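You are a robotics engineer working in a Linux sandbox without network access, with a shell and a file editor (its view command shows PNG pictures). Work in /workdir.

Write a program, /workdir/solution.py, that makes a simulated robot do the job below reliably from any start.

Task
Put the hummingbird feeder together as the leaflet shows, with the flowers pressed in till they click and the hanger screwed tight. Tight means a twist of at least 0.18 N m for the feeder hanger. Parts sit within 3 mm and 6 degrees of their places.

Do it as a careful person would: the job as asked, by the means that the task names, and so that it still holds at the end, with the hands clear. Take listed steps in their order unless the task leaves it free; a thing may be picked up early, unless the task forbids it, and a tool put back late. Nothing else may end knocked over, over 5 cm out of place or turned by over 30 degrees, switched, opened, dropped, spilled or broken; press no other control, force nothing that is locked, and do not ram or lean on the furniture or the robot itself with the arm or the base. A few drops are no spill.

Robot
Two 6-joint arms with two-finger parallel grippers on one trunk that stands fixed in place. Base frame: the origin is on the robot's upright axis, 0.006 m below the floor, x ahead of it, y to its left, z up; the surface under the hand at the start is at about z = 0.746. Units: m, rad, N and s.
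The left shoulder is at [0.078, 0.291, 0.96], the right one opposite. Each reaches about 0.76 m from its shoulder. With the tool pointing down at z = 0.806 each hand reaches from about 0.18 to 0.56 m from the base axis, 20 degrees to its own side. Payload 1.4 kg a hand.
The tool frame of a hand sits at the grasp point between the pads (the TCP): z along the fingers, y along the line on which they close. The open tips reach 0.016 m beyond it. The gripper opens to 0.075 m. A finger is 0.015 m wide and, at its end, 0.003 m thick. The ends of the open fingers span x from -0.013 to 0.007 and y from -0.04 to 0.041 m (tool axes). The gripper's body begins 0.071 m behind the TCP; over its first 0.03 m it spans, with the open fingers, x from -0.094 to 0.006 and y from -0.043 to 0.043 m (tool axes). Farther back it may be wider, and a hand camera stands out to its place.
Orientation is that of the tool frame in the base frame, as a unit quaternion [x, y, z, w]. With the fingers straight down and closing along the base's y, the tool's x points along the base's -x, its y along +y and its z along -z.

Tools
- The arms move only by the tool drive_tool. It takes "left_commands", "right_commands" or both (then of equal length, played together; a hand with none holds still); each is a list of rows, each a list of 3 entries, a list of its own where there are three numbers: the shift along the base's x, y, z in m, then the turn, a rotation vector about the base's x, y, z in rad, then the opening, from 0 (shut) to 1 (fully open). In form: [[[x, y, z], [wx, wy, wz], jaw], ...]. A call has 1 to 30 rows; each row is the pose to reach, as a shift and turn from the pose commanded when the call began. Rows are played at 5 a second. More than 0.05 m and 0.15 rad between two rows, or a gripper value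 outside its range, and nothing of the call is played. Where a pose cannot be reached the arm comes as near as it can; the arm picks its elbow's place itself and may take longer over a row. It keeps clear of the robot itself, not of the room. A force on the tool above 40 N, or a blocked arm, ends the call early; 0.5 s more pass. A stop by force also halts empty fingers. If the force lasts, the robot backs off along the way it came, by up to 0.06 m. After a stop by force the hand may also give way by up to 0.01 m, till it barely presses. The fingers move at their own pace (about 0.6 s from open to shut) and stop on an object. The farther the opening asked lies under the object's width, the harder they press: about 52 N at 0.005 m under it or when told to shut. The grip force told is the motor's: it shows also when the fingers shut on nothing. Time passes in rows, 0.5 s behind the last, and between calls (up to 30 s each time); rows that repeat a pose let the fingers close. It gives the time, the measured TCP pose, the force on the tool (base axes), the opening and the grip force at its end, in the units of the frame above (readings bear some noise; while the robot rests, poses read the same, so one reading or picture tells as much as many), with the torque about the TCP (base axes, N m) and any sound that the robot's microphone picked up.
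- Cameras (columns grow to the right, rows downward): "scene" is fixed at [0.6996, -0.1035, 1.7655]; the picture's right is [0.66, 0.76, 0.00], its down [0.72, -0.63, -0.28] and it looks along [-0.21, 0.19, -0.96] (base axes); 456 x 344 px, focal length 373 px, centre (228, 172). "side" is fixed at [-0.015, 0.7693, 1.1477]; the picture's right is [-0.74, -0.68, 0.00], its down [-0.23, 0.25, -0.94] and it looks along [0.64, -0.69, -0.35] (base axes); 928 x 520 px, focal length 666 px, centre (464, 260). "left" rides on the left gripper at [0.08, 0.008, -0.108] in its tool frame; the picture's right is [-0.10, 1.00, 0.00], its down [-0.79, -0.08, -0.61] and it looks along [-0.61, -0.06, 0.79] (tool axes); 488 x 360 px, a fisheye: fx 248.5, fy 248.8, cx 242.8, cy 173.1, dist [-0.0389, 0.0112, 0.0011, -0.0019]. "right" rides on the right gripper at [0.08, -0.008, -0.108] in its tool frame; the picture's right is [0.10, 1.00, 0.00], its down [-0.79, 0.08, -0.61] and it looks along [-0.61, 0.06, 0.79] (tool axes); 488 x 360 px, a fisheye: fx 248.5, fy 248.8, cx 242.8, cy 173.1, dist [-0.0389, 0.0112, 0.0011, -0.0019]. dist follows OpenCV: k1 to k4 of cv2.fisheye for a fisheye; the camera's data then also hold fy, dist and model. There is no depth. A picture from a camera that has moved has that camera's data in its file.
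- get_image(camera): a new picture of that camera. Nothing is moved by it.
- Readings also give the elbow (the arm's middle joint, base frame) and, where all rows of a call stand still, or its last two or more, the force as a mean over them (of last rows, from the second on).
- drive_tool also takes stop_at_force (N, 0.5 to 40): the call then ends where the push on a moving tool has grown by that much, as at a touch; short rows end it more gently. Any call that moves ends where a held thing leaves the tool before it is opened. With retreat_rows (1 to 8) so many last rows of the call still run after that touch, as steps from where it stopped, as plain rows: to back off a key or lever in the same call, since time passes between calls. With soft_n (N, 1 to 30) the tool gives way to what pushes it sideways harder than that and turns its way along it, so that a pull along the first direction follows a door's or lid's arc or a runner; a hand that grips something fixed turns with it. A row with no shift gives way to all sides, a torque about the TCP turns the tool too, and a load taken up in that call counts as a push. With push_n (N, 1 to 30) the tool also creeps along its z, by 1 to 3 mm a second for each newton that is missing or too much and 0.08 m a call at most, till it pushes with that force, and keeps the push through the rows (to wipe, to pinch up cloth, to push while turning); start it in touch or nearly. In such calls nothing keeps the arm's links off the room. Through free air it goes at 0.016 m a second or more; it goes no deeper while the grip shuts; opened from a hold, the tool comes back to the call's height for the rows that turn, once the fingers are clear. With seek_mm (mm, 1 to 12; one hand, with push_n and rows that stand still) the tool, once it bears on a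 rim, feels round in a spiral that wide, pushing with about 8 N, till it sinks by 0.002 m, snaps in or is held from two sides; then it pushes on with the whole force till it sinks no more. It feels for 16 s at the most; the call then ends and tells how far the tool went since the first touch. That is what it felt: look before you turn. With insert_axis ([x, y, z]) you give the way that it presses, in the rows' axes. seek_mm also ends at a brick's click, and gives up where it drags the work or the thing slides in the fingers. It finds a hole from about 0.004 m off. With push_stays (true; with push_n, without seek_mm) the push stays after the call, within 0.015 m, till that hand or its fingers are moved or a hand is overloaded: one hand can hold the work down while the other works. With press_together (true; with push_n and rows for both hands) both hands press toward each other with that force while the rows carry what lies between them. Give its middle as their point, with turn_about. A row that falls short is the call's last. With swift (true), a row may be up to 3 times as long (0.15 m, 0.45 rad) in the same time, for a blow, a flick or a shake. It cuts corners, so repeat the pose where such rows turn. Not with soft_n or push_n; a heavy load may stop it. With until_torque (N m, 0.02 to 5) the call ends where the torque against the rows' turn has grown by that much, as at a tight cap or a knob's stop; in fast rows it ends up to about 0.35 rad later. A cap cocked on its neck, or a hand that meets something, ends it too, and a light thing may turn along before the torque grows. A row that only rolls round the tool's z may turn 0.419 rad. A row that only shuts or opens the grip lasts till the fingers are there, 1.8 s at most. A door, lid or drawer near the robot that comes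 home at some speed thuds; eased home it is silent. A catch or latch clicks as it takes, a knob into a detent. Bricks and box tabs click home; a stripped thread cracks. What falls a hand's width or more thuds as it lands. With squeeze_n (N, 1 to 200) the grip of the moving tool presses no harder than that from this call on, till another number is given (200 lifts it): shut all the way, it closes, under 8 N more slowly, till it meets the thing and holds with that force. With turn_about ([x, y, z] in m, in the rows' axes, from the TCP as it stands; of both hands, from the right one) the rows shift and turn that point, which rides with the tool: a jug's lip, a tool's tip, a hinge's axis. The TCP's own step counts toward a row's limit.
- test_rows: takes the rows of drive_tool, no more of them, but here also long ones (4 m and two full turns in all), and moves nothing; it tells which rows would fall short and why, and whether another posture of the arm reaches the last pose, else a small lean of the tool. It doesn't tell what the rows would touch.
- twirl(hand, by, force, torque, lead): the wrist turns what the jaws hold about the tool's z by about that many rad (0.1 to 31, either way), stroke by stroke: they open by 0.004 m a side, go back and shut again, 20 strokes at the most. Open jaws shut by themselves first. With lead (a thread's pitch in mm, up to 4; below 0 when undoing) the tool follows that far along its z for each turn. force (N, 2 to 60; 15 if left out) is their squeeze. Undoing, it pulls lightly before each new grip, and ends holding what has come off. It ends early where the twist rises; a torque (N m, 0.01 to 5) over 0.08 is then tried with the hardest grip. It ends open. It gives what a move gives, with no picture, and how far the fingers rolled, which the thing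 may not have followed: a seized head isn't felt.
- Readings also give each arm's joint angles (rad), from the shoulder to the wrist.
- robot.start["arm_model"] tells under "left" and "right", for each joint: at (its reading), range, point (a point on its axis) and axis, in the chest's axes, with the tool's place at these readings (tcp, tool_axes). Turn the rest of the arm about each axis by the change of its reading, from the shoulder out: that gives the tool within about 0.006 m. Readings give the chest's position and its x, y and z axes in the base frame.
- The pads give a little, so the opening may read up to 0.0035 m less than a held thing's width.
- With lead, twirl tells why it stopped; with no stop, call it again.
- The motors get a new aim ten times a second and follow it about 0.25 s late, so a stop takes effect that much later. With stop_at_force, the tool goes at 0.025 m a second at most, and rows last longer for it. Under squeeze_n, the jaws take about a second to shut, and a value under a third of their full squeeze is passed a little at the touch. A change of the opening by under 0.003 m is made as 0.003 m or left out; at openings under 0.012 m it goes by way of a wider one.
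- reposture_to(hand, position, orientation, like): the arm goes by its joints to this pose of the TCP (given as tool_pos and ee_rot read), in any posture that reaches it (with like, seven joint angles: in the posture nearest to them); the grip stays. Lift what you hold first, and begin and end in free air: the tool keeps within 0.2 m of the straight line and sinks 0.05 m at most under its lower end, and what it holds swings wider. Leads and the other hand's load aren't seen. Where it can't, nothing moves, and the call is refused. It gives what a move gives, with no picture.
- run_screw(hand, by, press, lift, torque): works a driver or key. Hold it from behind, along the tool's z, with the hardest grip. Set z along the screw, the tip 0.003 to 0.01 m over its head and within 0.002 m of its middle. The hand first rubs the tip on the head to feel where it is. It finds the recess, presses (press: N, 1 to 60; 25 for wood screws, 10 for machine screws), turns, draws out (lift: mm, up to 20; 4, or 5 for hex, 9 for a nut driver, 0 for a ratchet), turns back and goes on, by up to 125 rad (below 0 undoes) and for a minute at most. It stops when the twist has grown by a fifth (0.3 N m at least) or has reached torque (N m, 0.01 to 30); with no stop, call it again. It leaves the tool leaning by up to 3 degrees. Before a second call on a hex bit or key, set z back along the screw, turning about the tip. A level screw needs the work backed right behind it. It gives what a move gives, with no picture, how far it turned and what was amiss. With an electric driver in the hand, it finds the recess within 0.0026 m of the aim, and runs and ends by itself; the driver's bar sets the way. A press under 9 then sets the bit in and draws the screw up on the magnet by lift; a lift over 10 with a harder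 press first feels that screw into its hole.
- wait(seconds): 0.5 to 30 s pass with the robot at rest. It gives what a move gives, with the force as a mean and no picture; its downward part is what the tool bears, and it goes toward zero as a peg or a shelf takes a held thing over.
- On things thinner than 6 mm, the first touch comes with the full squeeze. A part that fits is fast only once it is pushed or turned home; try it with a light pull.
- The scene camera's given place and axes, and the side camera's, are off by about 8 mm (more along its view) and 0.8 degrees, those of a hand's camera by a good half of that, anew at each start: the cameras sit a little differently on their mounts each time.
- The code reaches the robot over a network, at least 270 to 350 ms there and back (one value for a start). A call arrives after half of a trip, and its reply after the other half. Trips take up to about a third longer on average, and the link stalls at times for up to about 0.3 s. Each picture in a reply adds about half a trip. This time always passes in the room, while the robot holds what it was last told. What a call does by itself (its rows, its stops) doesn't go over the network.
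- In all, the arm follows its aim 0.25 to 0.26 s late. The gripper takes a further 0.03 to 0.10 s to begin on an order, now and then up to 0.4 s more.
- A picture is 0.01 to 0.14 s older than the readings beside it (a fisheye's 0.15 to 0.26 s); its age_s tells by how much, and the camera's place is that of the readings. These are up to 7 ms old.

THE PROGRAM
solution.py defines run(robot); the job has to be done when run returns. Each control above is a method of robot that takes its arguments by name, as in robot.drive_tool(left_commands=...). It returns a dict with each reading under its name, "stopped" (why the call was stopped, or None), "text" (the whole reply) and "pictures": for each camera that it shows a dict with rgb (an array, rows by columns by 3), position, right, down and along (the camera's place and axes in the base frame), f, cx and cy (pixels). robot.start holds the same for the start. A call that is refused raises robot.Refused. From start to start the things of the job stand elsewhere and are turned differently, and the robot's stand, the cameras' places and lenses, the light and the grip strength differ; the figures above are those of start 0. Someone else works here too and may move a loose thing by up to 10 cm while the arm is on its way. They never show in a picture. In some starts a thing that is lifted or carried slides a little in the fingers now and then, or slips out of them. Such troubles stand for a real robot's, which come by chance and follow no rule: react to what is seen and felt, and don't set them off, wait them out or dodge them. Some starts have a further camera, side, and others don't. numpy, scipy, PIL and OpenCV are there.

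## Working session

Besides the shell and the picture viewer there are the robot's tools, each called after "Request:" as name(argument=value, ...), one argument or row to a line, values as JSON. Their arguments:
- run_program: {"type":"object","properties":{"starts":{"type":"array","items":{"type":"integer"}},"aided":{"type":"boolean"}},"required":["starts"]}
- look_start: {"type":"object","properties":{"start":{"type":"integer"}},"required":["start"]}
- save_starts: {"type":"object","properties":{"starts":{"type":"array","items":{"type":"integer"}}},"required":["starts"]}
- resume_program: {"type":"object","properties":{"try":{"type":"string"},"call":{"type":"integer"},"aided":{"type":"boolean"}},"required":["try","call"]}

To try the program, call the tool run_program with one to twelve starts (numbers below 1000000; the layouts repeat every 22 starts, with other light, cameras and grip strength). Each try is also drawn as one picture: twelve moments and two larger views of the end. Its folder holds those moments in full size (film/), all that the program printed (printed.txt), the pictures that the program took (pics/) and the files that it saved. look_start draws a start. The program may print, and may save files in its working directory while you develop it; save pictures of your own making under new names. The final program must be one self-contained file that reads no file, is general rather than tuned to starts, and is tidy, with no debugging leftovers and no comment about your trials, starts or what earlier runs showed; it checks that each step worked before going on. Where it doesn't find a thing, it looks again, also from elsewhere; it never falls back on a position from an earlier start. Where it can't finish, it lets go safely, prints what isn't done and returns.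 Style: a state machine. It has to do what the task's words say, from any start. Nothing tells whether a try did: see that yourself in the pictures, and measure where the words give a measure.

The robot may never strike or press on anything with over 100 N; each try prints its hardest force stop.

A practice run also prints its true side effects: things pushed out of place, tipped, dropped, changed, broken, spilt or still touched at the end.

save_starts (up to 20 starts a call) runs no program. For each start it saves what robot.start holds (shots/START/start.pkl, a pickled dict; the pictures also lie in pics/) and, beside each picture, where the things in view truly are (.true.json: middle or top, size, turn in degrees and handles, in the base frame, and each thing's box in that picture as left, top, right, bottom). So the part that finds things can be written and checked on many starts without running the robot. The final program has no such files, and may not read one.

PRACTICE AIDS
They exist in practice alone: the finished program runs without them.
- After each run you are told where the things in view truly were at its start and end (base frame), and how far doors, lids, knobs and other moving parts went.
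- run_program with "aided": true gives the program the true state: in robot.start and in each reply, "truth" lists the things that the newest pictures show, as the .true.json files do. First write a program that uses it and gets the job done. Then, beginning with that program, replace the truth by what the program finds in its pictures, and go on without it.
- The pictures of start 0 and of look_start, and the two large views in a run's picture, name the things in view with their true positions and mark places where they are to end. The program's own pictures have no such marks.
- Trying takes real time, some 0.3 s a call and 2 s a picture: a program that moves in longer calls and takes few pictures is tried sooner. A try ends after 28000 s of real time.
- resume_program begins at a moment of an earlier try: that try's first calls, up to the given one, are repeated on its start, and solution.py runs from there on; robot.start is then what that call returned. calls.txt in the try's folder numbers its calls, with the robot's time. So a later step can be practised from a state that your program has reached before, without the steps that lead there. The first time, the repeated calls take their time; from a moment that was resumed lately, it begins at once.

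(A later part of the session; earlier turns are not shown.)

```bash
cd /workdir; cat src/c_shapes.py src/d_fit.py
```

```text
# ---------------------------------------------------------------------------
# Shapes (a part's origin is the middle of its underside, its z is its axis)
# ---------------------------------------------------------------------------
def circle(radius, z, count=24, centre=(0, 0)):
    """Points on a level circle that is given in mm."""
    a = np.arange(count) * 2 * np.pi / count
    return np.stack([centre[0] + radius * np.cos(a), centre[1] + radius * np.sin(a), z + 0 * a], 1) * MM


def lathe(profile, count=24, centre=(0, 0)):
    """Corners of a turned solid, from (radius, height) pairs in mm."""
    return np.vstack([circle(r, z, count, centre) for r, z in profile])


def box(xs, ys, zs):
    """Corners of a box whose spans are given in mm."""
    return np.array([[x, y, z] for x in xs for y in ys for z in zs]) * MM


def bar(a, b, radius):
    """Corners of a round bar between two points; the radius is in mm."""
    end = circle(radius, 0, 8) @ rot(turn_onto(EZ, b - a)).T
    return np.vstack([a + end, b + end])


def sides_of(corners):
    return np.concatenate([corners[1:], corners[:1]]) - corners


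def along(corners, spacing):
    """Evenly spaced points on a closed polygon, and the direction there."""
    sides = sides_of(corners)
    ends = np.cumsum(norm(sides, axis=1))
    count = int(min(max(ends[-1] / spacing, 8), 120))
    at = (np.arange(count) + 0.5) * ends[-1] / count
    side = np.searchsorted(ends, at)
    direction = unit(sides[side])
    return corners[side] + sides[side] - direction * (ends[side] - at)[:, None], direction


class Hull:
    """A convex solid, for lines of sight and clearances."""

    def __init__(self, corners):
        self.corners = corners
        self.planes = np.unique(ConvexHull(corners).equations.round(6), axis=0)
        self.centre = (corners.max(0) + corners.min(0)) / 2
        self.radius = norm(corners - self.centre, axis=1).max()

    def heights(self, points):
        return points @ self.planes[:, :3].T + self.planes[:, 3]

    def distance(self, points):
        return self.heights(points).max(-1)

    def skin(self, spacing):
        """Its corners, and points on its edges about that far apart."""
        faces = self.corners[ConvexHull(self.corners).simplices]
        points = np.linspace(faces, np.roll(faces, 1, 1), 16).reshape(-1, 3)
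        return np.vstack([self.corners, points[np.unique(points // spacing, axis=0, return_index=True)[1]]])

    def hides(self, eye, points, margin):
        """Which points lie behind the solid, grown by the margin, as seen from the eye."""
        to_centre, reach = self.centre - eye, self.radius + 2 * abs(margin)
        if to_centre @ to_centre - (unit(points - eye) @ to_centre).max(initial=0)**2 > reach**2:
            return np.zeros(len(points), bool)
        a, b = self.heights(eye) - margin, self.heights(points) - margin
        share = a / np.where(a == b, 1e-12, a - b)
        enter = np.where(a > 0, np.where(b > 0, 2, share), 0).max(-1)
        leave = np.where((a <= 0) & (b > 0), share, 1).min(-1)
        return enter < leave


class Shape:
    """A kind of thing: how it looks, what room it takes and how it can rest on the table.

    colour, area (mm2) and anchor: the patch by which it is noticed, and that patch's middle.
    fold: how often its look repeats in a turn (0: round).  rests: tilts at which it can lie.
    lit and shaded: (colour, corners) of convex solids; from far above, the lit ones stand out
    against the shaded ones.  wires: (colour, closed polygon, radius).  holes: (colour, rim,
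    +1 in an upper face or -1 in a lower one).  bulk: corners of the solids that block the view.
    brim: points on its thin outer pieces.  slack: how far (mm) all this may be off.
    """

    def __init__(self, name, colour, area, fold, rests, bulk, lit, shaded=(), wires=(), holes=(), brim=None,
                 anchor=EZ * 14 * MM, slack=0.1):
        self.name, self.colour, self.area, self.fold, self.anchor = name, colour, area * MM**2, fold, anchor
        self.rests, self.slack = [tilt * DEG for tilt in rests], slack
        self.lit, self.shaded, self.wires, self.holes = list(lit), list(shaded), wires, holes
        self.hulls = [Hull(corners) for corners in bulk]
        self.screens = self.hulls + ([Hull(brim)] if shaded else [])
        self.solids = bulk + ([] if brim is None else [brim])
        self.points = np.vstack(self.solids)
        self.radius, self.height = norm(self.points[:, :2], axis=1).max(), self.points[:, 2].max()
        self.middle = EZ * self.height / 2
        self.extent = max(self.radius, self.height / 2)

    def outline(self, eye, focal):
        """Outline points seen from the eye, their outward directions and their colours."""
        view, distance = rot(turn_onto(EZ, self.middle - eye)), norm(self.middle - eye)
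        pixel = distance / focal

        def flat(points):
            p = (points - eye) @ view
            return p[:, :2] / np.maximum(p[:, 2:], 1e-3)

        def rim(corners, spacing):
            points, tangent = along(corners, spacing * pixel)
            return points, unit(cross(tangent, points - eye))

        pieces, areas = [], []
        for i, (colour, corners) in enumerate(self.lit + self.shaded):
            layer = int(i < len(self.lit) or eye[2] < self.height or distance < 0.16)
            xy = flat(corners)
            order = cv2.convexHull(xy.astype(np.float32), returnPoints=False)[:, 0]
            areas.append((colour, layer, xy[order]))
            pieces.append(rim(corners[order], 2) + (colour, layer))
        for colour, corners, radius in self.wires:
            points, out = rim(corners, 3)
            pieces += [(points + s * radius * out, s * out, colour, 1) for s in (1, -1)]
        for colour, corners, side in self.holes:
            if side * unit(eye - corners[0])[2] > 0.3 and (colour < DARK or pixel < 1.2 * MM):
                pieces.append(rim(corners[::side], 1.5 if colour < DARK else 3) + (colour, 2))
        points, out = (np.vstack([p[i] for p in pieces]) for i in (0, 1))
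        colours, layers = (np.repeat([p[i] for p in pieces], [len(p[0]) for p in pieces]) for i in (2, 3))
        beside = points + 1.5 * pixel * out
        probes = np.stack([flat(beside), flat(points - 2.5 * pixel * out)])
        keep = np.ones(len(points), bool)
        for colour, layer, polygon in areas:
            inward = sides_of(polygon)[:, ::-1] * [-1, 1]
            outer, inner = (probes @ inward.T >= (polygon * inward).sum(1)).all(-1)
            keep &= ~((colours == colour) & ((outer & (layers <= layer)) | (inner & (layers < layer))))
        for colour, corners, radius in self.wires:
            core = along(corners, radius)[0]
            gaps = norm(probes[0][:, None] - flat(core), axis=-1) * norm(core - eye, axis=1)
            keep &= (colours != colour) | (gaps.min(1) > radius)
        for hull in self.hulls:
            keep &= ~hull.hides(eye, np.where(layers[:, None] == 2, points, beside), -0.8 * MM)
        return points[keep], out[keep], colours[keep]

    def rest_near(self, at):
        return min(self.rests, key=lambda rest: abs(rest - tilt_of(at)))

    def resting(self, xy, level, tilt, heading=0.0):
        """The pose in which it lies on a level surface with its middle over xy."""
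        axes = rot(EZ * heading) @ rot(EX * tilt)
        origin = np.asarray(xy)[:2] - (axes @ self.middle)[:2]
        return pose(np.r_[origin, level - (self.points @ axes[2]).min()], axes)


PERCH_RADIUS, PERCH_Z = 90, 21
PORTS = circle(45, 11, 5)
EYE = circle(10.8, 0)[:, [0, 2, 1]] + EZ * 61 * MM
SHEET = pose(EZ * 5 * MM, rot(EX * 60 * DEG))        # the leaflet's face


def printed(x, y, half_width, half_height):
    """An ellipse on the leaflet, given in mm."""
    return apply(SHEET, circle(1, 0) * [half_width, half_height, 1] + np.array([x, y, 0]) * MM)


DISH = Shape(
    "dish", RED, 2500, 4, [0],
    bulk=[lathe([(57, 0), (68, 30)], 48), lathe([(5, 30), (5, 69)], 12), lathe([(2.5, 69), (2.5, 81)], 8)],
    lit=[(YELLOW, lathe([(2.6, 68), (2.6, 79.3), (1.7, 80.5)], 12))]
    + [(RED, bar(0.74 * end, end, 2.3)) for end in circle(PERCH_RADIUS, PERCH_Z, 4)],
    wires=[(RED, circle(PERCH_RADIUS, PERCH_Z), 2.6 * MM)],
    brim=lathe([(PERCH_RADIUS + 3, PERCH_Z), (PERCH_RADIUS, PERCH_Z + 3)], 48))
COVER = Shape(
    "cover", RED, 14000, 5, [0],
    bulk=[lathe([(62, 0), (68, 8), (68, 11), (55, 11), (42, 11), (28, 11)], 48), lathe([(15, 11), (15, 31)])],
    lit=[(RED, lathe([(67.9, 8.5), (68, 11)], 72)), (RED, lathe([(15, 11), (15, 31)]))],
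    holes=[(RED, port + circle(4.7, 0, 16), 1) for port in PORTS] + [(RED, circle(5.7, 31, 16), 1)])
FLOWER = Shape(
    "flower", YELLOW, 500, 5, [0, 180, 73],
    bulk=[lathe([(4, 0), (4, 10.7)], 12), lathe([(8.9, 10.7), (8.9, 21)], 12)],
    lit=[(YELLOW, lathe([(5.2, 21.7), (4.2, 22.4), (2, 22.9)], 16, c / MM)) for c in circle(7.4, 0, 5)],
    shaded=[(YELLOW, lathe([(3.2, 0), (4.2, 1.3), (4.2, 10.7)], 16)), (YELLOW, lathe([(8.9, 10.7), (8.9, 21)]))]
    + [(YELLOW, np.vstack([circle(5.2, 21.7, 16, c / MM), circle(3.6, 12.5, 8, 0.77 * c / MM)]))
       for c in circle(7.4, 0, 5)],
    holes=[(YELLOW, circle(2.2, 22, 10), 1)], brim=lathe([(12, 21), (12, 23)]))
GUARD = Shape(
    "ant guard", GREEN, 1700, 0, [0, 180, 90],
    bulk=[lathe([(24, 0), (24, 16), (12, 16)], 32)],
    lit=[(GREEN, lathe([(23.9, 0.3), (23.9, 15.7)], 40))],
    holes=[(BRIGHT, circle(21, 16, 40), 1), (DARK, circle(9.7, 16), 1), (BRIGHT, circle(5.7, 16), 1),
           (BRIGHT, circle(5.7, 0), -1)])
HANGER = Shape(
    "hanger", YELLOW, 1000, 2, [0, 102],
    bulk=[lathe([(14, 0), (14, 16.5)]), lathe([(2.7, 16.5), (2.7, 34), (2.7, 50)], 8)],
    lit=[(YELLOW, lathe([(13.1, 0), (13.8, 0.7), (13.8, 15.7), (13.1, 16.4)], 32)),
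         (YELLOW, lathe([(7, 16.4), (2.8, 21)], 12)), (YELLOW, lathe([(2.8, 17), (2.8, 50)], 12))],
    wires=[(YELLOW, EYE, 1.9 * MM)], holes=[(YELLOW, circle(3, 0, 12), -1)],
    brim=np.vstack([EYE * 1.18 - EZ * 11 * MM + EY * y * MM for y in (-2, 2)]))
RACK = Shape(
    "rack", YELLOW, 9000, 2, [0], slack=0.7,
    bulk=[box((-104, 104), (-22, 22), (0, 15))],
    lit=[(YELLOW, box(np.linspace(-104, 104, 7), (-22, 22), (0, 15)))],
    holes=[(YELLOW, circle(5, 15, 16, (x, 0)), 1) for x in range(-80, 81, 40)])
LEAFLET = Shape(
    "leaflet", RED, 1200, 1, [0], slack=4, anchor=printed(127, 61, 0, 0)[0],
    bulk=[np.vstack([apply(SHEET, box((-212, 212), (-4, 300), (-4,))), box((-212, 212), (190,), (0,))])],
    lit=[(RED, printed(*disc)) for disc in ((127, 61, 37, 37), (-25, 54, 50, 27), (-151, 38, 33, 18),
                                            (-49, 196, 33, 19), (51, 183, 33, 18))]
    + [(GREEN, printed(153, 199, 24, 19))])

FIXTURES = (LEAFLET, RACK)
COUNTS = {LEAFLET: 1, RACK: 1, COVER: 1, DISH: 1, GUARD: 1, HANGER: 1, FLOWER: 5}
# Heights of the parts' undersides at home: over the dish's underside, and a flower's over its port.
SEATS = {COVER: 23 * MM, FLOWER: -10.7 * MM, GUARD: 54 * MM, HANGER: 70 * MM}


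class Gripper:
    """The gripper's solids and its fingers' outline in the tool frame, at one opening."""

    name, fold, middle = "gripper", 0, np.zeros(3)
    EDGE = np.array([[-58, 0.8, -46.5], [-16.2, 0.2, 1.7], [-3.7, 0.1, 14.9], [6.2, 0.3, 15.8],
                     [6.8, 2.7, 15.5], [6.6, 7.6, -11.5], [6.3, 23.0, -47.7]]) * MM
    TIP = np.array([[7, 0, 16], [7, 2.7, 16], [-3, 0, 16], [-3, 2.7, 16],
                    [7, 0, -11.5], [7, 7.6, -11.5], [-28, 0, -11.5], [-24, 7.6, -11.5]]) * MM
    ROOT = np.vstack([TIP[4:], box((7, -60), (0, 24), (-48,)), box((7, -82), (0, 24), (-58, -72))])
    BODY = [Hull(box((-94, 6), (-52, 52), (-71, -110))),
            Hull(lathe([(32, -110), (32, -200)], 12, (-44, 0))),
            Hull(bar(np.array([-20, 0, -118]) * MM, np.array([87, 0, -118]) * MM, 6)),
            Hull(np.vstack([box((71, 103), (-20, 20), (-118,)), box((87,), (-20, 20), (-102, -134))]))]

    def __init__(self, width):
        self.width = width
        self.fingers = [Hull((corners + EY * width / 2) * [1, side, 1])
                        for corners in (self.TIP, self.ROOT) for side in (1, -1)]
        self.hulls = self.fingers + self.BODY

    @cached_property
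    def points(self):
        """Points on its surface, closest together at the fingertips, and a little outside its camera."""
        camera = self.BODY[-1]
        return np.vstack([hull.skin((4 if i < 2 else 14) * MM) for i, hull in enumerate(self.hulls[:-1])]
                         + [camera.centre + 1.15 * (camera.skin(8 * MM) - camera.centre)])

    def outline(self, eye, focal):
        points, out = [], []
        for side in (1, -1):
            edge = (self.EDGE + EY * self.width / 2) * [1, side, 1]
            for a, b, count in zip(edge, edge[1:], (7, 8, 4, 2, 9, 10)):
                p = np.linspace(a, b, count + 2)[1:-1]
                points.append(p)
                out.append(side * unit(cross(b - a, p - eye)))
        points = np.vstack(points)
        return points, np.vstack(out), np.full(len(points), DARK)


@lru_cache(maxsize=None)
def gripper_by_tenths(tenths):
    return Gripper(tenths * 0.1 * MM)


def gripper_at(width):
    return gripper_by_tenths(round(width / (0.1 * MM)))


# ---------------------------------------------------------------------------
# Fitting a shape's outline to a picture
# ---------------------------------------------------------------------------
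class Trace:
    """The visible outline of a shape at a pose, in a picture."""

    def __init__(self, picture, shape, at, hidden):
        eye = picture.pose[:3, 3]
        points, out, colours = shape.outline(apply(inv(at), eye), picture.focal[0])
        points, out = apply(at, points), out @ at[:3, :3].T
        px = picture.pixels(points)
        keep = picture.shows(px)
        keep[keep] = ~hidden(points[keep])
        self.share = keep.mean() if len(keep) else 0.0
        self.points, out, self.colours, self.px = points[keep], out[keep], colours[keep], px[keep]
        shift = np.stack([picture.pixels(self.points + 1e-5 * e) - self.px for e in np.eye(3)], -1) * 1e5
        tangent = np.einsum("nij,nj->ni", shift, cross(self.points - eye, out))
        self.normals = unit(tangent[:, ::-1] * [1, -1])
        lever = self.points - apply(at, shape.middle)
        self.motion = np.concatenate([shift, cross(lever[:, None], shift)], -1)   # pixels per step

    def __len__(self):
        return len(self.px)


class Fit:
    """The step (shift, and turn about its middle) that lays a shape on its edges in a picture.

    spread is the step's covariance beforehand.  A new fit has only been searched for coarsely,
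    which gives its promise.  Once it is finished, information and pull are what the edges say
    about the step, and support is the share of the visible outline that found its edge.
    """

    def __init__(self, picture, shape, at, spread, hidden):
        self.picture, self.shape, self.start, self.spread, self.hidden = picture, shape, at, spread, hidden
        self.step, self.pose = np.zeros(6), at
        self.promise, self.support, self.surprise = 0.0, 0.0, 0.0
        self.trace = Trace(picture, shape, at, hidden)
        self.share = self.trace.share
        if len(self.trace) >= 10:
            self.search()

    def finish(self):
        reach = np.sqrt((self.trace.motion @ self.spread * self.trace.motion).sum((1, 2)).max(initial=0))
        for reach in (9, 6) * int(reach > 14) + (6, 4) * int(reach > 5) + (3, 2, 2):
            if len(self.trace) >= 10:
                self.trace = Trace(self.picture, self.shape, self.pose, self.hidden)
            if len(self.trace) < 10:
                self.support = 0.0
                break
            self.refine(reach)
        return self

    @staticmethod
    def best(fits, count):
        """Finishes so many of the most promising fits and returns the best of them."""
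        chosen = sorted(fits, key=lambda fit: -fit.promise)[:count]
        return max((fit.finish() for fit in chosen), key=lambda fit: fit.support)

    @property
    def good(self):
        return self.support > 0.48 and self.surprise < 25 and (self.share > 0.3 or len(self.trace) > 45)

    def take(self, step):
        self.step = step
        self.pose = moved(turned(self.start, step[3:], apply(self.start, self.shape.middle)), step[:3])

    def search(self):
        """Try all likely shifts across the picture."""
        trace, some = self.trace, slice(None, None, 1 + len(self.trace) // 90)
        mean = trace.motion.mean(0)
        across = mean @ self.spread @ mean.T
        span = np.minimum(3.5 * np.sqrt(np.diag(across)), 60) // 1.5
        shifts = 1.5 * np.stack(np.meshgrid(*(np.arange(-s, s + 1) for s in span)), -1).reshape(-1, 2)
        scaled = shifts @ np.linalg.inv(across)
        cost = (scaled * shifts).sum(1)
        steps = scaled[cost < 13] @ mean @ self.spread
        px = trace.px[some] + np.einsum("nij,kj->kni", trace.motion[some], steps)
        total = -0.015 * px.shape[1] * cost[cost < 13]
        for colour in np.unique(trace.colours[some]):
            mine = trace.colours[some] == colour
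            image, out = self.picture.score[colour], 1.5 * trace.normals[some][mine]
            total += np.tanh((sample(image, px[:, mine] - out) - sample(image, px[:, mine] + out)) / 30).sum(1)
        self.take(steps[total.argmax()])
        self.promise = total.max() / (px.shape[1] + 10)

    def refine(self, reach):
        trace = self.trace
        offset, strength = self.picture.edges(trace.px, trace.normals, trace.colours, reach)
        found = strength > np.maximum(2.5, 0.12 * np.percentile(strength, 75))
        rows = np.einsum("ni,nij->nj", trace.normals, trace.motion)
        offset = offset + rows @ self.step
        step, swell = self.step, 0.0                 # swell: blur moves all edges in or out alike
        for _ in range(3):
            miss = offset - rows @ step - swell
            weight = found / (1 + (miss / (0.3 * reach))**2) * min(1, 60 / len(trace)) / 0.5**2
            total, mixed = weight.sum() + 1 / 0.25**2, weight @ rows
            self.information = rows.T @ (rows * weight[:, None]) - np.outer(mixed, mixed) / total
            self.pull = rows.T @ (weight * offset) - mixed * (weight @ offset) / total
            force = np.linalg.solve(np.eye(6) + self.information @ self.spread, self.pull)
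            step = self.spread @ force
            swell = weight @ (offset - rows @ step) / total
        self.take(step)
        self.miss, self.surprise = offset - rows @ step - swell, step @ force
        tolerance = np.hypot(0.65, 0.3 * MM * norm(rows[:, :3], axis=1))
        self.support = (found * np.exp(-0.5 * (self.miss / tolerance)**2)).mean()
```

```bash
cd /workdir; cat src/e_world.py src/f_relief.py
```

```text
# ---------------------------------------------------------------------------
# What is known about the arms, the cameras and the parts (one Kalman filter)
# ---------------------------------------------------------------------------
PLATFORM = Hull(box((-75, 172), (-442, 442), (795, 863)))       # the arms stand on it


def lever(offset):
    """Carries a step (shift, turn) from one point to another that lies at the offset."""
    out = np.eye(6)
    out[:3, 3:] = -skew(offset)
    return out


def spread_of(shift, turn, axes=np.eye(3)):
    """Covariance of a step from deviations in mm and degrees along the given axes."""
    both = np.kron(np.eye(2), axes) * np.r_[np.multiply(shift, MM), np.multiply(turn, DEG)]
    return both @ both.T


def slack_of(shape, sight):
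    """How far a fit may be off; most along the line of sight, where only the shape's size tells."""
    depth = 0.6 * norm(sight) / shape.extent * min(1, 0.03 / shape.extent)
    return spread_of(shape.slack + EZ * depth, [shape.slack * MM / shape.extent / DEG] * 3, rot(turn_onto(EZ, sight)))


def hidden_by(solids, eye, points):
    """Which points lie behind any of the solids, given as (change into their frame, hulls, margin)."""
    hidden = np.zeros(len(points), bool)
    for into, hulls, margin in solids:
        a, b = apply(into, eye), apply(into, points)
        for hull in hulls:
            hidden |= hull.hides(a, b, margin)
    return hidden


def spins(shape, at, count):
    """Poses turned evenly about the shape's axis, till its look repeats."""
    if not shape.fold:
        return [at]
    return [at @ pose(axes=rot(EZ * 2 * np.pi * i / count / shape.fold)) for i in range(count)]


class Arm:
    """One arm's readings, and the model of how its true pose differs from them."""

    # Joint offsets, base shift and lean, sag, play in the joints, camera mount, and
    # steps of the tool that grow as the elbow straightens beyond each of the knees.
    MEAN = np.r_[0, 8, 8, 0, 0, 0,   0, 0, -2, 0, -21,   0.5, 0, 8,   [0] * 30] * 1e-3
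    PLAY = np.array([1.2, 0.6, 0.7, 1.5, 2.0, 2.5]) * 1e-3
    KNEES = np.array([0.95, 0.77, 0.62])
    DEVIATION = np.r_[12, 15, 15, 50, 50, 50,   10, 4, 4, 4, 12,   0.5, 1, 5,   PLAY * 1e3,
                      5, 4, 5, 6, 6, 6,   np.kron([0.2, 1, 0.7], [12, 45, 15, 70, 25, 100])] * 1e-3
    OFFSET, BASE, SAG, LOOSE, MOUNT, STRETCH = (
        slice(a, b) for a, b in ((0, 6), (6, 11), (11, 14), (14, 20), (20, 26), (26, 44)))

    def __init__(self, name, start, index):
        self.name, self.index = name, index
        self.kinematics = Kinematics(start, name)
        self.side = np.sign(self.kinematics.base[1])
        self.errors = self.MEAN.copy()
        self.joints, self.backlash = np.array(start[name + "_joint angles"])[Kinematics.USED], 0.0
        self.read(start)
        self.given_mount = inv(self.reading) @ Picture(name, start["pictures"][name]).given

    def read(self, reply):
        """Takes in new readings and returns how far each joint has turned."""
        name = self.name
        self.reading = pose(reply[name + "_tool_pos"], Rotation.from_quat(reply[name + "_ee_rot"]).as_matrix())
        self.width = reply[name + "_grip_width"]
        self.force = np.array(reply.get(name + "_mean force", reply[name + "_wrist_force"]))
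        self.moment = np.array(reply[name + "_moment"])
        turn = np.array(reply[name + "_joint angles"])[Kinematics.USED] - self.joints
        self.joints = self.joints + turn
        self.backlash = np.clip(self.backlash - turn[0], -0.002, 0.002)
        return turn

    @property
    def mount(self):
        return moved(self.given_mount, self.errors[self.MOUNT])

    @property
    def stand(self):
        """The error in the place of the arm's base."""
        base = self.errors[self.BASE]
        return moved(turned(np.eye(4), np.r_[base[3:], 0], self.kinematics.base), base[:3])

    def model(self, reading, joints):
        """The true tool pose for these readings, and its change with each error term."""
        tool, points, axes = self.kinematics.chain(joints)
        weights = [(1, 15, points[1:3].mean(0)), (2, 10, points[2:4].mean(0)), (3, 4.5, points[4]),
                   (4, 4, apply(tool, [-0.044, 0, -0.16])), (5, 7, apply(tool, [-0.04, 0, -0.09]))]
        load = sum(-w * cross(axes, at - points)[:, 2] * (np.arange(6) <= j) for j, w, at in weights)
        sag = load[:, None] * np.array([[0, 1, 0, 0, 0, 0], [0, 0, 1, 0, 0, 0], [0, 0, 0, 1, 1, 1]]).T
        hang = np.tanh(load / 0.05) * [0, 0, 0, 0.0022, 0.0017, 0.003] + self.backlash * np.eye(6)[0]
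        e = self.errors
        true_joints = joints + e[self.OFFSET] + sag @ e[self.SAG] + e[self.LOOSE] + hang
        true = self.stand @ self.kinematics.chain(true_joints)[0] @ inv(tool) @ reading
        by_joint = self.kinematics.jacobian(true_joints)
        by_base = lever(true[:3, 3] - self.kinematics.base)[:, :5]
        by_stretch = np.kron(np.maximum(self.KNEES - joints[2], 0), np.kron(np.eye(2), rot(axes[0] * joints[0])))
        return (moved(true, by_stretch @ e[self.STRETCH]),
                np.hstack([by_joint, by_base, by_joint @ sag, by_joint, np.zeros((6, 6)), by_stretch]))

    @property
    def tool(self):
        return self.model(self.reading, self.joints)[0]

    def reading_for(self, tool):
        """The reading at which the tool truly has this pose."""
        reading = tool @ inv(self.tool) @ self.reading
        for _ in range(3):
            reading = tool @ inv(self.model(reading, self.kinematics.solve(reading)[0])[0]) @ reading
        return reading

    def posture(self, tools):
        """Joint readings for true tool poses, and the least room to any limit."""
        return self.kinematics.solve(inv(self.stand) @ tools, self.errors[self.OFFSET])

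    @lru_cache(maxsize=8)
    def links(self, joints):
        """Solids round the upper arm, the forearm, the wrist link and its motor."""
        tool, p, axes = self.kinematics.chain(joints + self.errors[self.OFFSET])
        p, wrist = apply(self.stand, p), apply(self.stand @ tool, self.kinematics.wrist)
        motor = wrist + 1.9 * (p[4] - wrist)
        return [Hull(bar(*link)) for link in ((p[1], p[2], 48), (p[2], p[3], 45), (p[3], wrist, 42), (wrist, motor, 34))]


class Part:
    """A thing; its pose is relative to its holder: the table (None), an arm or another part."""

    def __init__(self, shape, at, index):
        self.shape, self.local, self.index = shape, at, index
        self.holder = None
        self.spin_known = False
        self.done = False            # it is home on the feeder
        self.clicked = False
        self.failures = self.presses = 0

    def rides_on(self, holder):
        return self.holder is holder or (isinstance(self.holder, Part) and self.holder.rides_on(holder))


class World:
    """Estimates the arms' and cameras' errors, the table's height and the parts' poses."""

    def __init__(self, start):
        self.covariance = np.zeros((0, 0))
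        self.arms = {hand: Arm(hand, start, self.grow(Arm.DEVIATION)) for hand in HANDS}
        self.stands = {name: (np.zeros(6), self.grow([0.012] * 3 + [0.012] * 3))
                       for name in start["pictures"] if name not in HANDS}
        self.table, self.table_index = 0.74, self.grow([0.012])
        self.parts = []
        self.slots = [self.grow([0] * 6) for _ in range(18)]
        self.fallen = set()          # kinds of part that may have come to lie in any way
        self.footprints = []         # places where something has been seen to stand on the table

    def grow(self, deviations):
        count = len(self.covariance)
        self.covariance = np.pad(self.covariance, (0, len(deviations)))
        self.covariance[count:, count:] = np.diag(np.square(deviations))
        return np.arange(count, len(self.covariance))

    def blank(self, rows=6):
        return np.zeros((rows, len(self.covariance)))

    def read(self, reply):
        for arm in self.arms.values():
            keep, index = np.exp(-np.abs(arm.read(reply)) / 0.05 - 0.1), arm.index[Arm.LOOSE]
            arm.errors[Arm.LOOSE] *= keep
            self.covariance[index] *= keep[:, None]
            self.covariance[:, index] *= keep
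            self.covariance[index, index] += (1 - keep**2) * Arm.PLAY**2

    def frame(self, thing):
        """The pose of an arm's tool or of a part, and its change with the filter's state."""
        change = self.blank()
        if thing is None:
            return np.eye(4), change
        if isinstance(thing, Arm):
            at, change[:, thing.index] = thing.model(thing.reading, thing.joints)
            return at, change
        return self.carried(thing.holder, thing.local, thing.index)

    def carried(self, holder, local, index):
        base, change = self.frame(holder)
        change = lever(base[:3, :3] @ local[:3, 3]) @ change
        change[:, index] += np.kron(np.eye(2), base[:3, :3])
        return base @ local, change

    def pose(self, thing):
        return self.frame(thing)[0]

    def middle(self, part):
        return apply(self.pose(part), part.shape.middle)

    def aim(self, picture):
        """Gives the picture its camera's true pose; returns that pose's change with the state."""
        if picture.name in self.arms:
            arm = self.arms[picture.name]
            picture.pose, change = self.carried(arm, arm.mount, arm.index[Arm.MOUNT])
        else:
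            error, index = self.stands[picture.name]
            picture.pose, change = moved(picture.given, error), self.blank()
            change[:, index] = np.eye(6)
        return change

    def learn(self, rows, information, pull):
        """Kalman update from evidence, in information form, about rows @ state."""
        shared = self.covariance @ rows.T
        gain = shared @ np.linalg.inv(np.eye(len(rows)) + information @ rows @ shared)
        step = gain @ pull
        self.covariance -= gain @ information @ shared.T
        self.covariance = (self.covariance + self.covariance.T) / 2
        self.table += step[self.table_index[0]]
        for arm in self.arms.values():
            arm.errors += step[arm.index]
        for error, index in self.stands.values():
            error += step[index]
        for part in self.parts:
            part.local = moved(part.local, step[part.index])

    def assume(self, rows, misses, deviations):
        weights = 1 / np.square(deviations)
        self.learn(np.atleast_2d(rows), np.diag(weights), weights * misses)

    def reset(self, part, holder, local, spread):
        """Forgets all about a part's pose and starts again from this one."""
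        part.holder, part.local = holder, local
        self.covariance[part.index] = 0
        self.covariance[:, part.index] = 0
        self.covariance[np.ix_(part.index, part.index)] = spread

    def loosen(self, part, spread):
        """Allows for an unknown step (base axes, about its middle) of the part on its holder."""
        into = (np.kron(np.eye(2), self.pose(part.holder)[:3, :3].T)
                @ lever(self.pose(part)[:3, 3] - self.middle(part)))
        self.covariance[np.ix_(part.index, part.index)] += into @ spread @ into.T

    def all(self, shape):
        return [part for part in self.parts if part.shape is shape]

    def one(self, shape):
        return next(iter(self.all(shape)), None)

    def missing(self):
        return [shape for shape in COUNTS if len(self.all(shape)) < COUNTS[shape]]

    def add(self, shape):
        free = [slot for slot in self.slots if all(slot is not part.index for part in self.parts)]
        self.parts.append(Part(shape, np.eye(4), free[0] if free else self.grow([0] * 6)))
        return self.parts[-1]

    def remove(self, lost):
        self.parts = [part for part in self.parts if part is not lost and not part.rides_on(lost)]

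    def reach(self, places):
        """How far places are from the nearer arm."""
        return np.min([arm.kinematics.distance(places) for arm in self.arms.values()], 0)

    def seats(self, shape):
        """The free places on the feeder for this kind of part: (holder, point in the holder's frame)."""
        dish, cover = self.one(DISH), self.one(COVER)
        if shape is FLOWER:
            seats = [(cover, port + EZ * SEATS[shape]) for port in PORTS] if cover and cover.done else []
        else:
            seats = [(dish, EZ * SEATS[shape])] if dish else []
        return [(holder, point) for holder, point in seats
                if not any(part.holder is holder and norm(part.local[:3, 3] - point) < 0.02 for part in self.all(shape))]

    def put_in(self, part, seat, doubt):
        """Starts again from a seat on the feeder, with a height that is known to so many mm."""
        self.reset(part, seat[0], pose(seat[1]), spread_of([0.5, 0.5, doubt], [doubt, doubt, 10]))
        part.spin_known = False

    def table_places(self):
        """A grid of places that are known to be on the table."""
        sides = ConvexHull(self.footprints).equations
        places = np.mgrid[-0.5:0.8:0.01, -1:1:0.01].reshape(2, -1).T
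        return places[(places @ sides[:, :2].T + sides[:, 2]).max(1) < 0]

    def put_down(self, part, at, doubt):
        """Starts again from a pose that is known to so many mm."""
        self.reset(part, None, at, spread_of([doubt] * 3, [10] * 3))
        part.spin_known = part.shape in (RACK, LEAFLET) or (part.shape is HANGER and tilt_of(at) > 1)
        if self.rests(part):
            self.settle(part)
        else:
            self.assume(self.frame(part)[1][2], 0.0, [6 * MM])

    def rests(self, part):
        """Whether the part lies on the table alone, and leans on nothing else."""
        at, shape = self.pose(part), part.shape
        doubt = np.sqrt(self.covariance[self.table_index[0], self.table_index[0]])
        return (apply(at, shape.points)[:, 2].min() < self.table + 5 * MM + 2 * doubt
                and abs(shape.rest_near(at) - tilt_of(at)) < (4 if shape is COVER else 6) * DEG)

    def settle(self, part):
        """Uses that the part rests on the table."""
        for _ in range(2):
            at, change = self.frame(part)
            tilt = part.shape.rest_near(at)
            up = EZ * np.cos(tilt) + unit(at[2, :3] * [part.shape is not HANGER, 1, 0]) * np.sin(tilt)
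            rows, misses = change[3:5], turn_onto(at[:3, :3] @ up, EZ)[:2]
            if np.sin(tilt) > 0.1 and part.shape is not HANGER:      # free to roll
                hinge = unit(cross(EZ, at[:3, 2]))[None, :2]
                rows, misses = hinge @ rows, hinge @ misses
            self.assume(rows, misses, np.full(len(rows), 0.015 if np.sin(tilt) > 0.1 else 0.001))
            at, change = self.frame(part)
            change[2, self.table_index] -= 1
            self.assume(change[2], self.table - (part.shape.points @ up).min() - at[2, 3], [0.3 * MM])

    def attach(self, part, holder):
        """From now on the part moves with this holder."""
        at, change = self.frame(part)
        base, base_change = self.frame(holder)
        transfer = np.eye(len(self.covariance))
        transfer[part.index] = (np.kron(np.eye(2), base[:3, :3].T)
                                @ (change - lever(at[:3, 3] - base[:3, 3]) @ base_change))
        self.covariance = transfer @ self.covariance @ transfer.T
        part.holder, part.local = holder, inv(base) @ at

    def solids(self, without):
        return [(inv(self.pose(part)), part.shape.screens, 0.5 * MM) for part in self.parts if part not in without]

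    def screen(self, picture, subjects):
        """A test of which points the robot and the other things hide from the camera."""
        solids = self.solids(subjects) + [(np.eye(4), [PLATFORM], 0)]
        for arm in self.arms.values():
            own, into = arm.name == picture.name, inv(arm.tool)
            if arm not in subjects:
                held = any(part.holder is arm for part in self.parts if part in subjects)
                gripper = gripper_at(arm.width + (6 * MM if held else 0))
                solids.append((into, gripper.hulls[:-2] if own else gripper.hulls, (1 if own else 2) * MM))
            if not own:
                solids.append((np.eye(4), arm.links(tuple(arm.joints.round(2))), 0))
        return partial(hidden_by, solids, picture.pose[:3, 3])

    def relative(self, picture, thing, middle):
        """A thing's pose, and how its place before the camera changes with the state."""
        camera = self.aim(picture)
        at, change = self.frame(thing)
        middle = apply(at, middle)
        return at, lever(middle - at[:3, 3]) @ change - lever(middle - picture.pose[:3, 3]) @ camera

    def match(self, picture, part, extra=0.0):
        """Fits a part to the picture, without learning from it yet."""
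        shape = part.shape
        at, rows = self.relative(picture, part, shape.middle)
        spread = rows @ self.covariance @ rows.T + 0.3 * slack_of(shape, (at - picture.pose)[:3, 3]) + extra
        hidden = self.screen(picture, [part])
        count = 1 if part.spin_known else {DISH: 12, COVER: 8}.get(shape, 4)
        return Fit.best([Fit(picture, shape, at, spread, hidden) for at in spins(shape, at, count)], 4)

    def accept(self, part, fit):
        part.local = inv(self.pose(part.holder)) @ fit.start
        _, rows = self.relative(fit.picture, part, part.shape.middle)
        slack = slack_of(part.shape, (fit.pose - fit.picture.pose)[:3, 3])
        trust = np.linalg.inv(np.eye(6) + fit.information @ slack)
        self.learn(rows, trust @ fit.information, trust @ fit.pull)
        self.aim(fit.picture)
        if not part.spin_known:
            part.spin_known = len(fit.trace) > 35 and fit.share > 0.5 and fit.picture.name in HANDS
            self.loosen(part, spread_of([0] * 3, [0, 0, 3 if part.spin_known else 8], self.pose(part)[:3, :3]))

    def see_fingers(self, picture):
        """Finds the camera's place on the gripper from the outline of the fingers."""
        arm = self.arms[picture.name]
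        at, rows = self.relative(picture, arm, Gripper.middle)
        fit = Fit(picture, gripper_at(arm.width), at, rows @ self.covariance @ rows.T, self.screen(picture, [arm]))
        if fit.finish().support > 0.6 and fit.surprise < 30:
            self.learn(rows, fit.information, fit.pull)

    def size(self, picture, part):
        """The part's radius in pixels."""
        return part.shape.radius / norm(self.middle(part) - picture.pose[:3, 3]) * picture.focal[0]

    def follow_flowers(self, picture, cover):
        """Turns the cover to where the picture shows the flowers that hide its ports."""
        angles, at = np.arange(180) * 2 * DEG, self.pose(cover)
        heads = np.zeros(len(angles), bool)
        for flower in (part for part in self.parts if part.holder is cover and part.presses):
            heads |= np.abs(wrap(angles - np.arctan2(flower.local[1, 3], flower.local[0, 3]))) < 14 * DEG
        if not heads.any() or unit((picture.pose - at)[:3, 3])[2] < 0.5:
            return
        ring = apply(at, circle(45, 19, len(angles)))
        px = picture.pixels(ring)
        seen = picture.shows(px) & ~self.screen(picture, self.all(FLOWER))(ring)
        yellow = seen * (2 * sample(picture.mask[YELLOW], px) - 1)
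        worth = np.array([yellow @ np.roll(heads, i) for i in range(len(angles))]) - 2 * np.abs(wrap(angles))
        if worth.max() > max(worth[0], 0) + 7:
            cover.local = cover.local @ pose(axes=rot(EZ * angles[worth.argmax()]))
            self.loosen(cover, spread_of([0] * 3, [0, 0, 3]))
            for flower in (part for part in self.parts if part.holder is cover):
                flower.spin_known = False

    def see(self, picture):
        """Learns from every part that the picture shows where it is expected; returns the fits."""
        fits = {}
        for part in sorted(self.parts, key=lambda part: -self.size(picture, part)):
            if part.shape is COVER:
                self.follow_flowers(picture, part)
            if self.size(picture, part) > 7:
                fit = fits[part] = self.match(picture, part)
                if fit.good:
                    self.accept(part, fit)
        return fits


# ---------------------------------------------------------------------------
# Free room over the table
# ---------------------------------------------------------------------------
class Relief:
    """Height map of all that is in the way; every outline has a sloping margin."""

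    CELL, CORNER, CELLS, SLOPE = 2 * MM, np.array([-0.8, -1.2]), (1000, 1200), 6

    def __init__(self, world, margin, *without):
        self.table, self.margin = world.table, margin
        self.heights = np.full(self.CELLS, world.table, np.float32)
        self.add(PLATFORM.corners, slope=100)
        for arm in world.arms.values():
            self.add(circle(55, 1000, 12, arm.kinematics.base / MM))
        for part in world.parts:
            if part not in without and not any(map(part.rides_on, [*without, *world.arms.values()])):
                for corners in part.shape.solids:
                    self.add(apply(world.pose(part), corners), 40 if part.shape is LEAFLET else self.SLOPE)

    def cell(self, xy):
        return np.clip(np.rint((xy - self.CORNER) / self.CELL).astype(int), 0, np.array(self.CELLS) - 1)

    def add(self, corners, slope=SLOPE):
        """Adds a convex solid and all that lies under it."""
        hull = Hull(np.vstack([corners, corners * [1, 1, 0]]))
        roofs, walls = hull.planes[hull.planes[:, 2] > 0.3], hull.planes[np.abs(hull.planes[:, 2]) < 1e-4]
        top = corners[:, 2].max()
        wide = self.margin + max(top - self.table, 0) / slope
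        low, high = self.cell(corners[:, :2].min(0) - wide), self.cell(corners[:, :2].max(0) + wide) + 1
        xy = np.moveaxis(np.mgrid[low[0]:high[0], low[1]:high[1]], 0, -1) * self.CELL + self.CORNER
        roof = (-(xy @ roofs[:, :2].T + roofs[:, 3] - self.margin) / roofs[:, 2]).min(-1, initial=top)
        outside = np.maximum((xy @ walls[:, :2].T + walls[:, 3]).max(-1) - self.margin, 0)
        patch = self.heights[low[0]:high[0], low[1]:high[1]]
        patch[:] = np.maximum(patch, roof - slope * outside)

    def room(self, places):
        """How far each place is from the nearest thing."""
        cells = self.cell(places)
        free = (self.heights < self.table + 1 * MM).astype(np.uint8)
        return cv2.distanceTransform(free, cv2.DIST_L2, 5)[cells[:, 0], cells[:, 1]] * self.CELL

    def clearance(self, poses, points):
        """The least height of the points over the relief, for each of (N, 4, 4) poses."""
        points = points @ poses[:, :3, :3].transpose(0, 2, 1) + poses[:, None, :3, 3]
        cells = self.cell(points[..., :2])
        return (points[..., 2] - self.heights[cells[..., 0], cells[..., 1]]).min(1)
```

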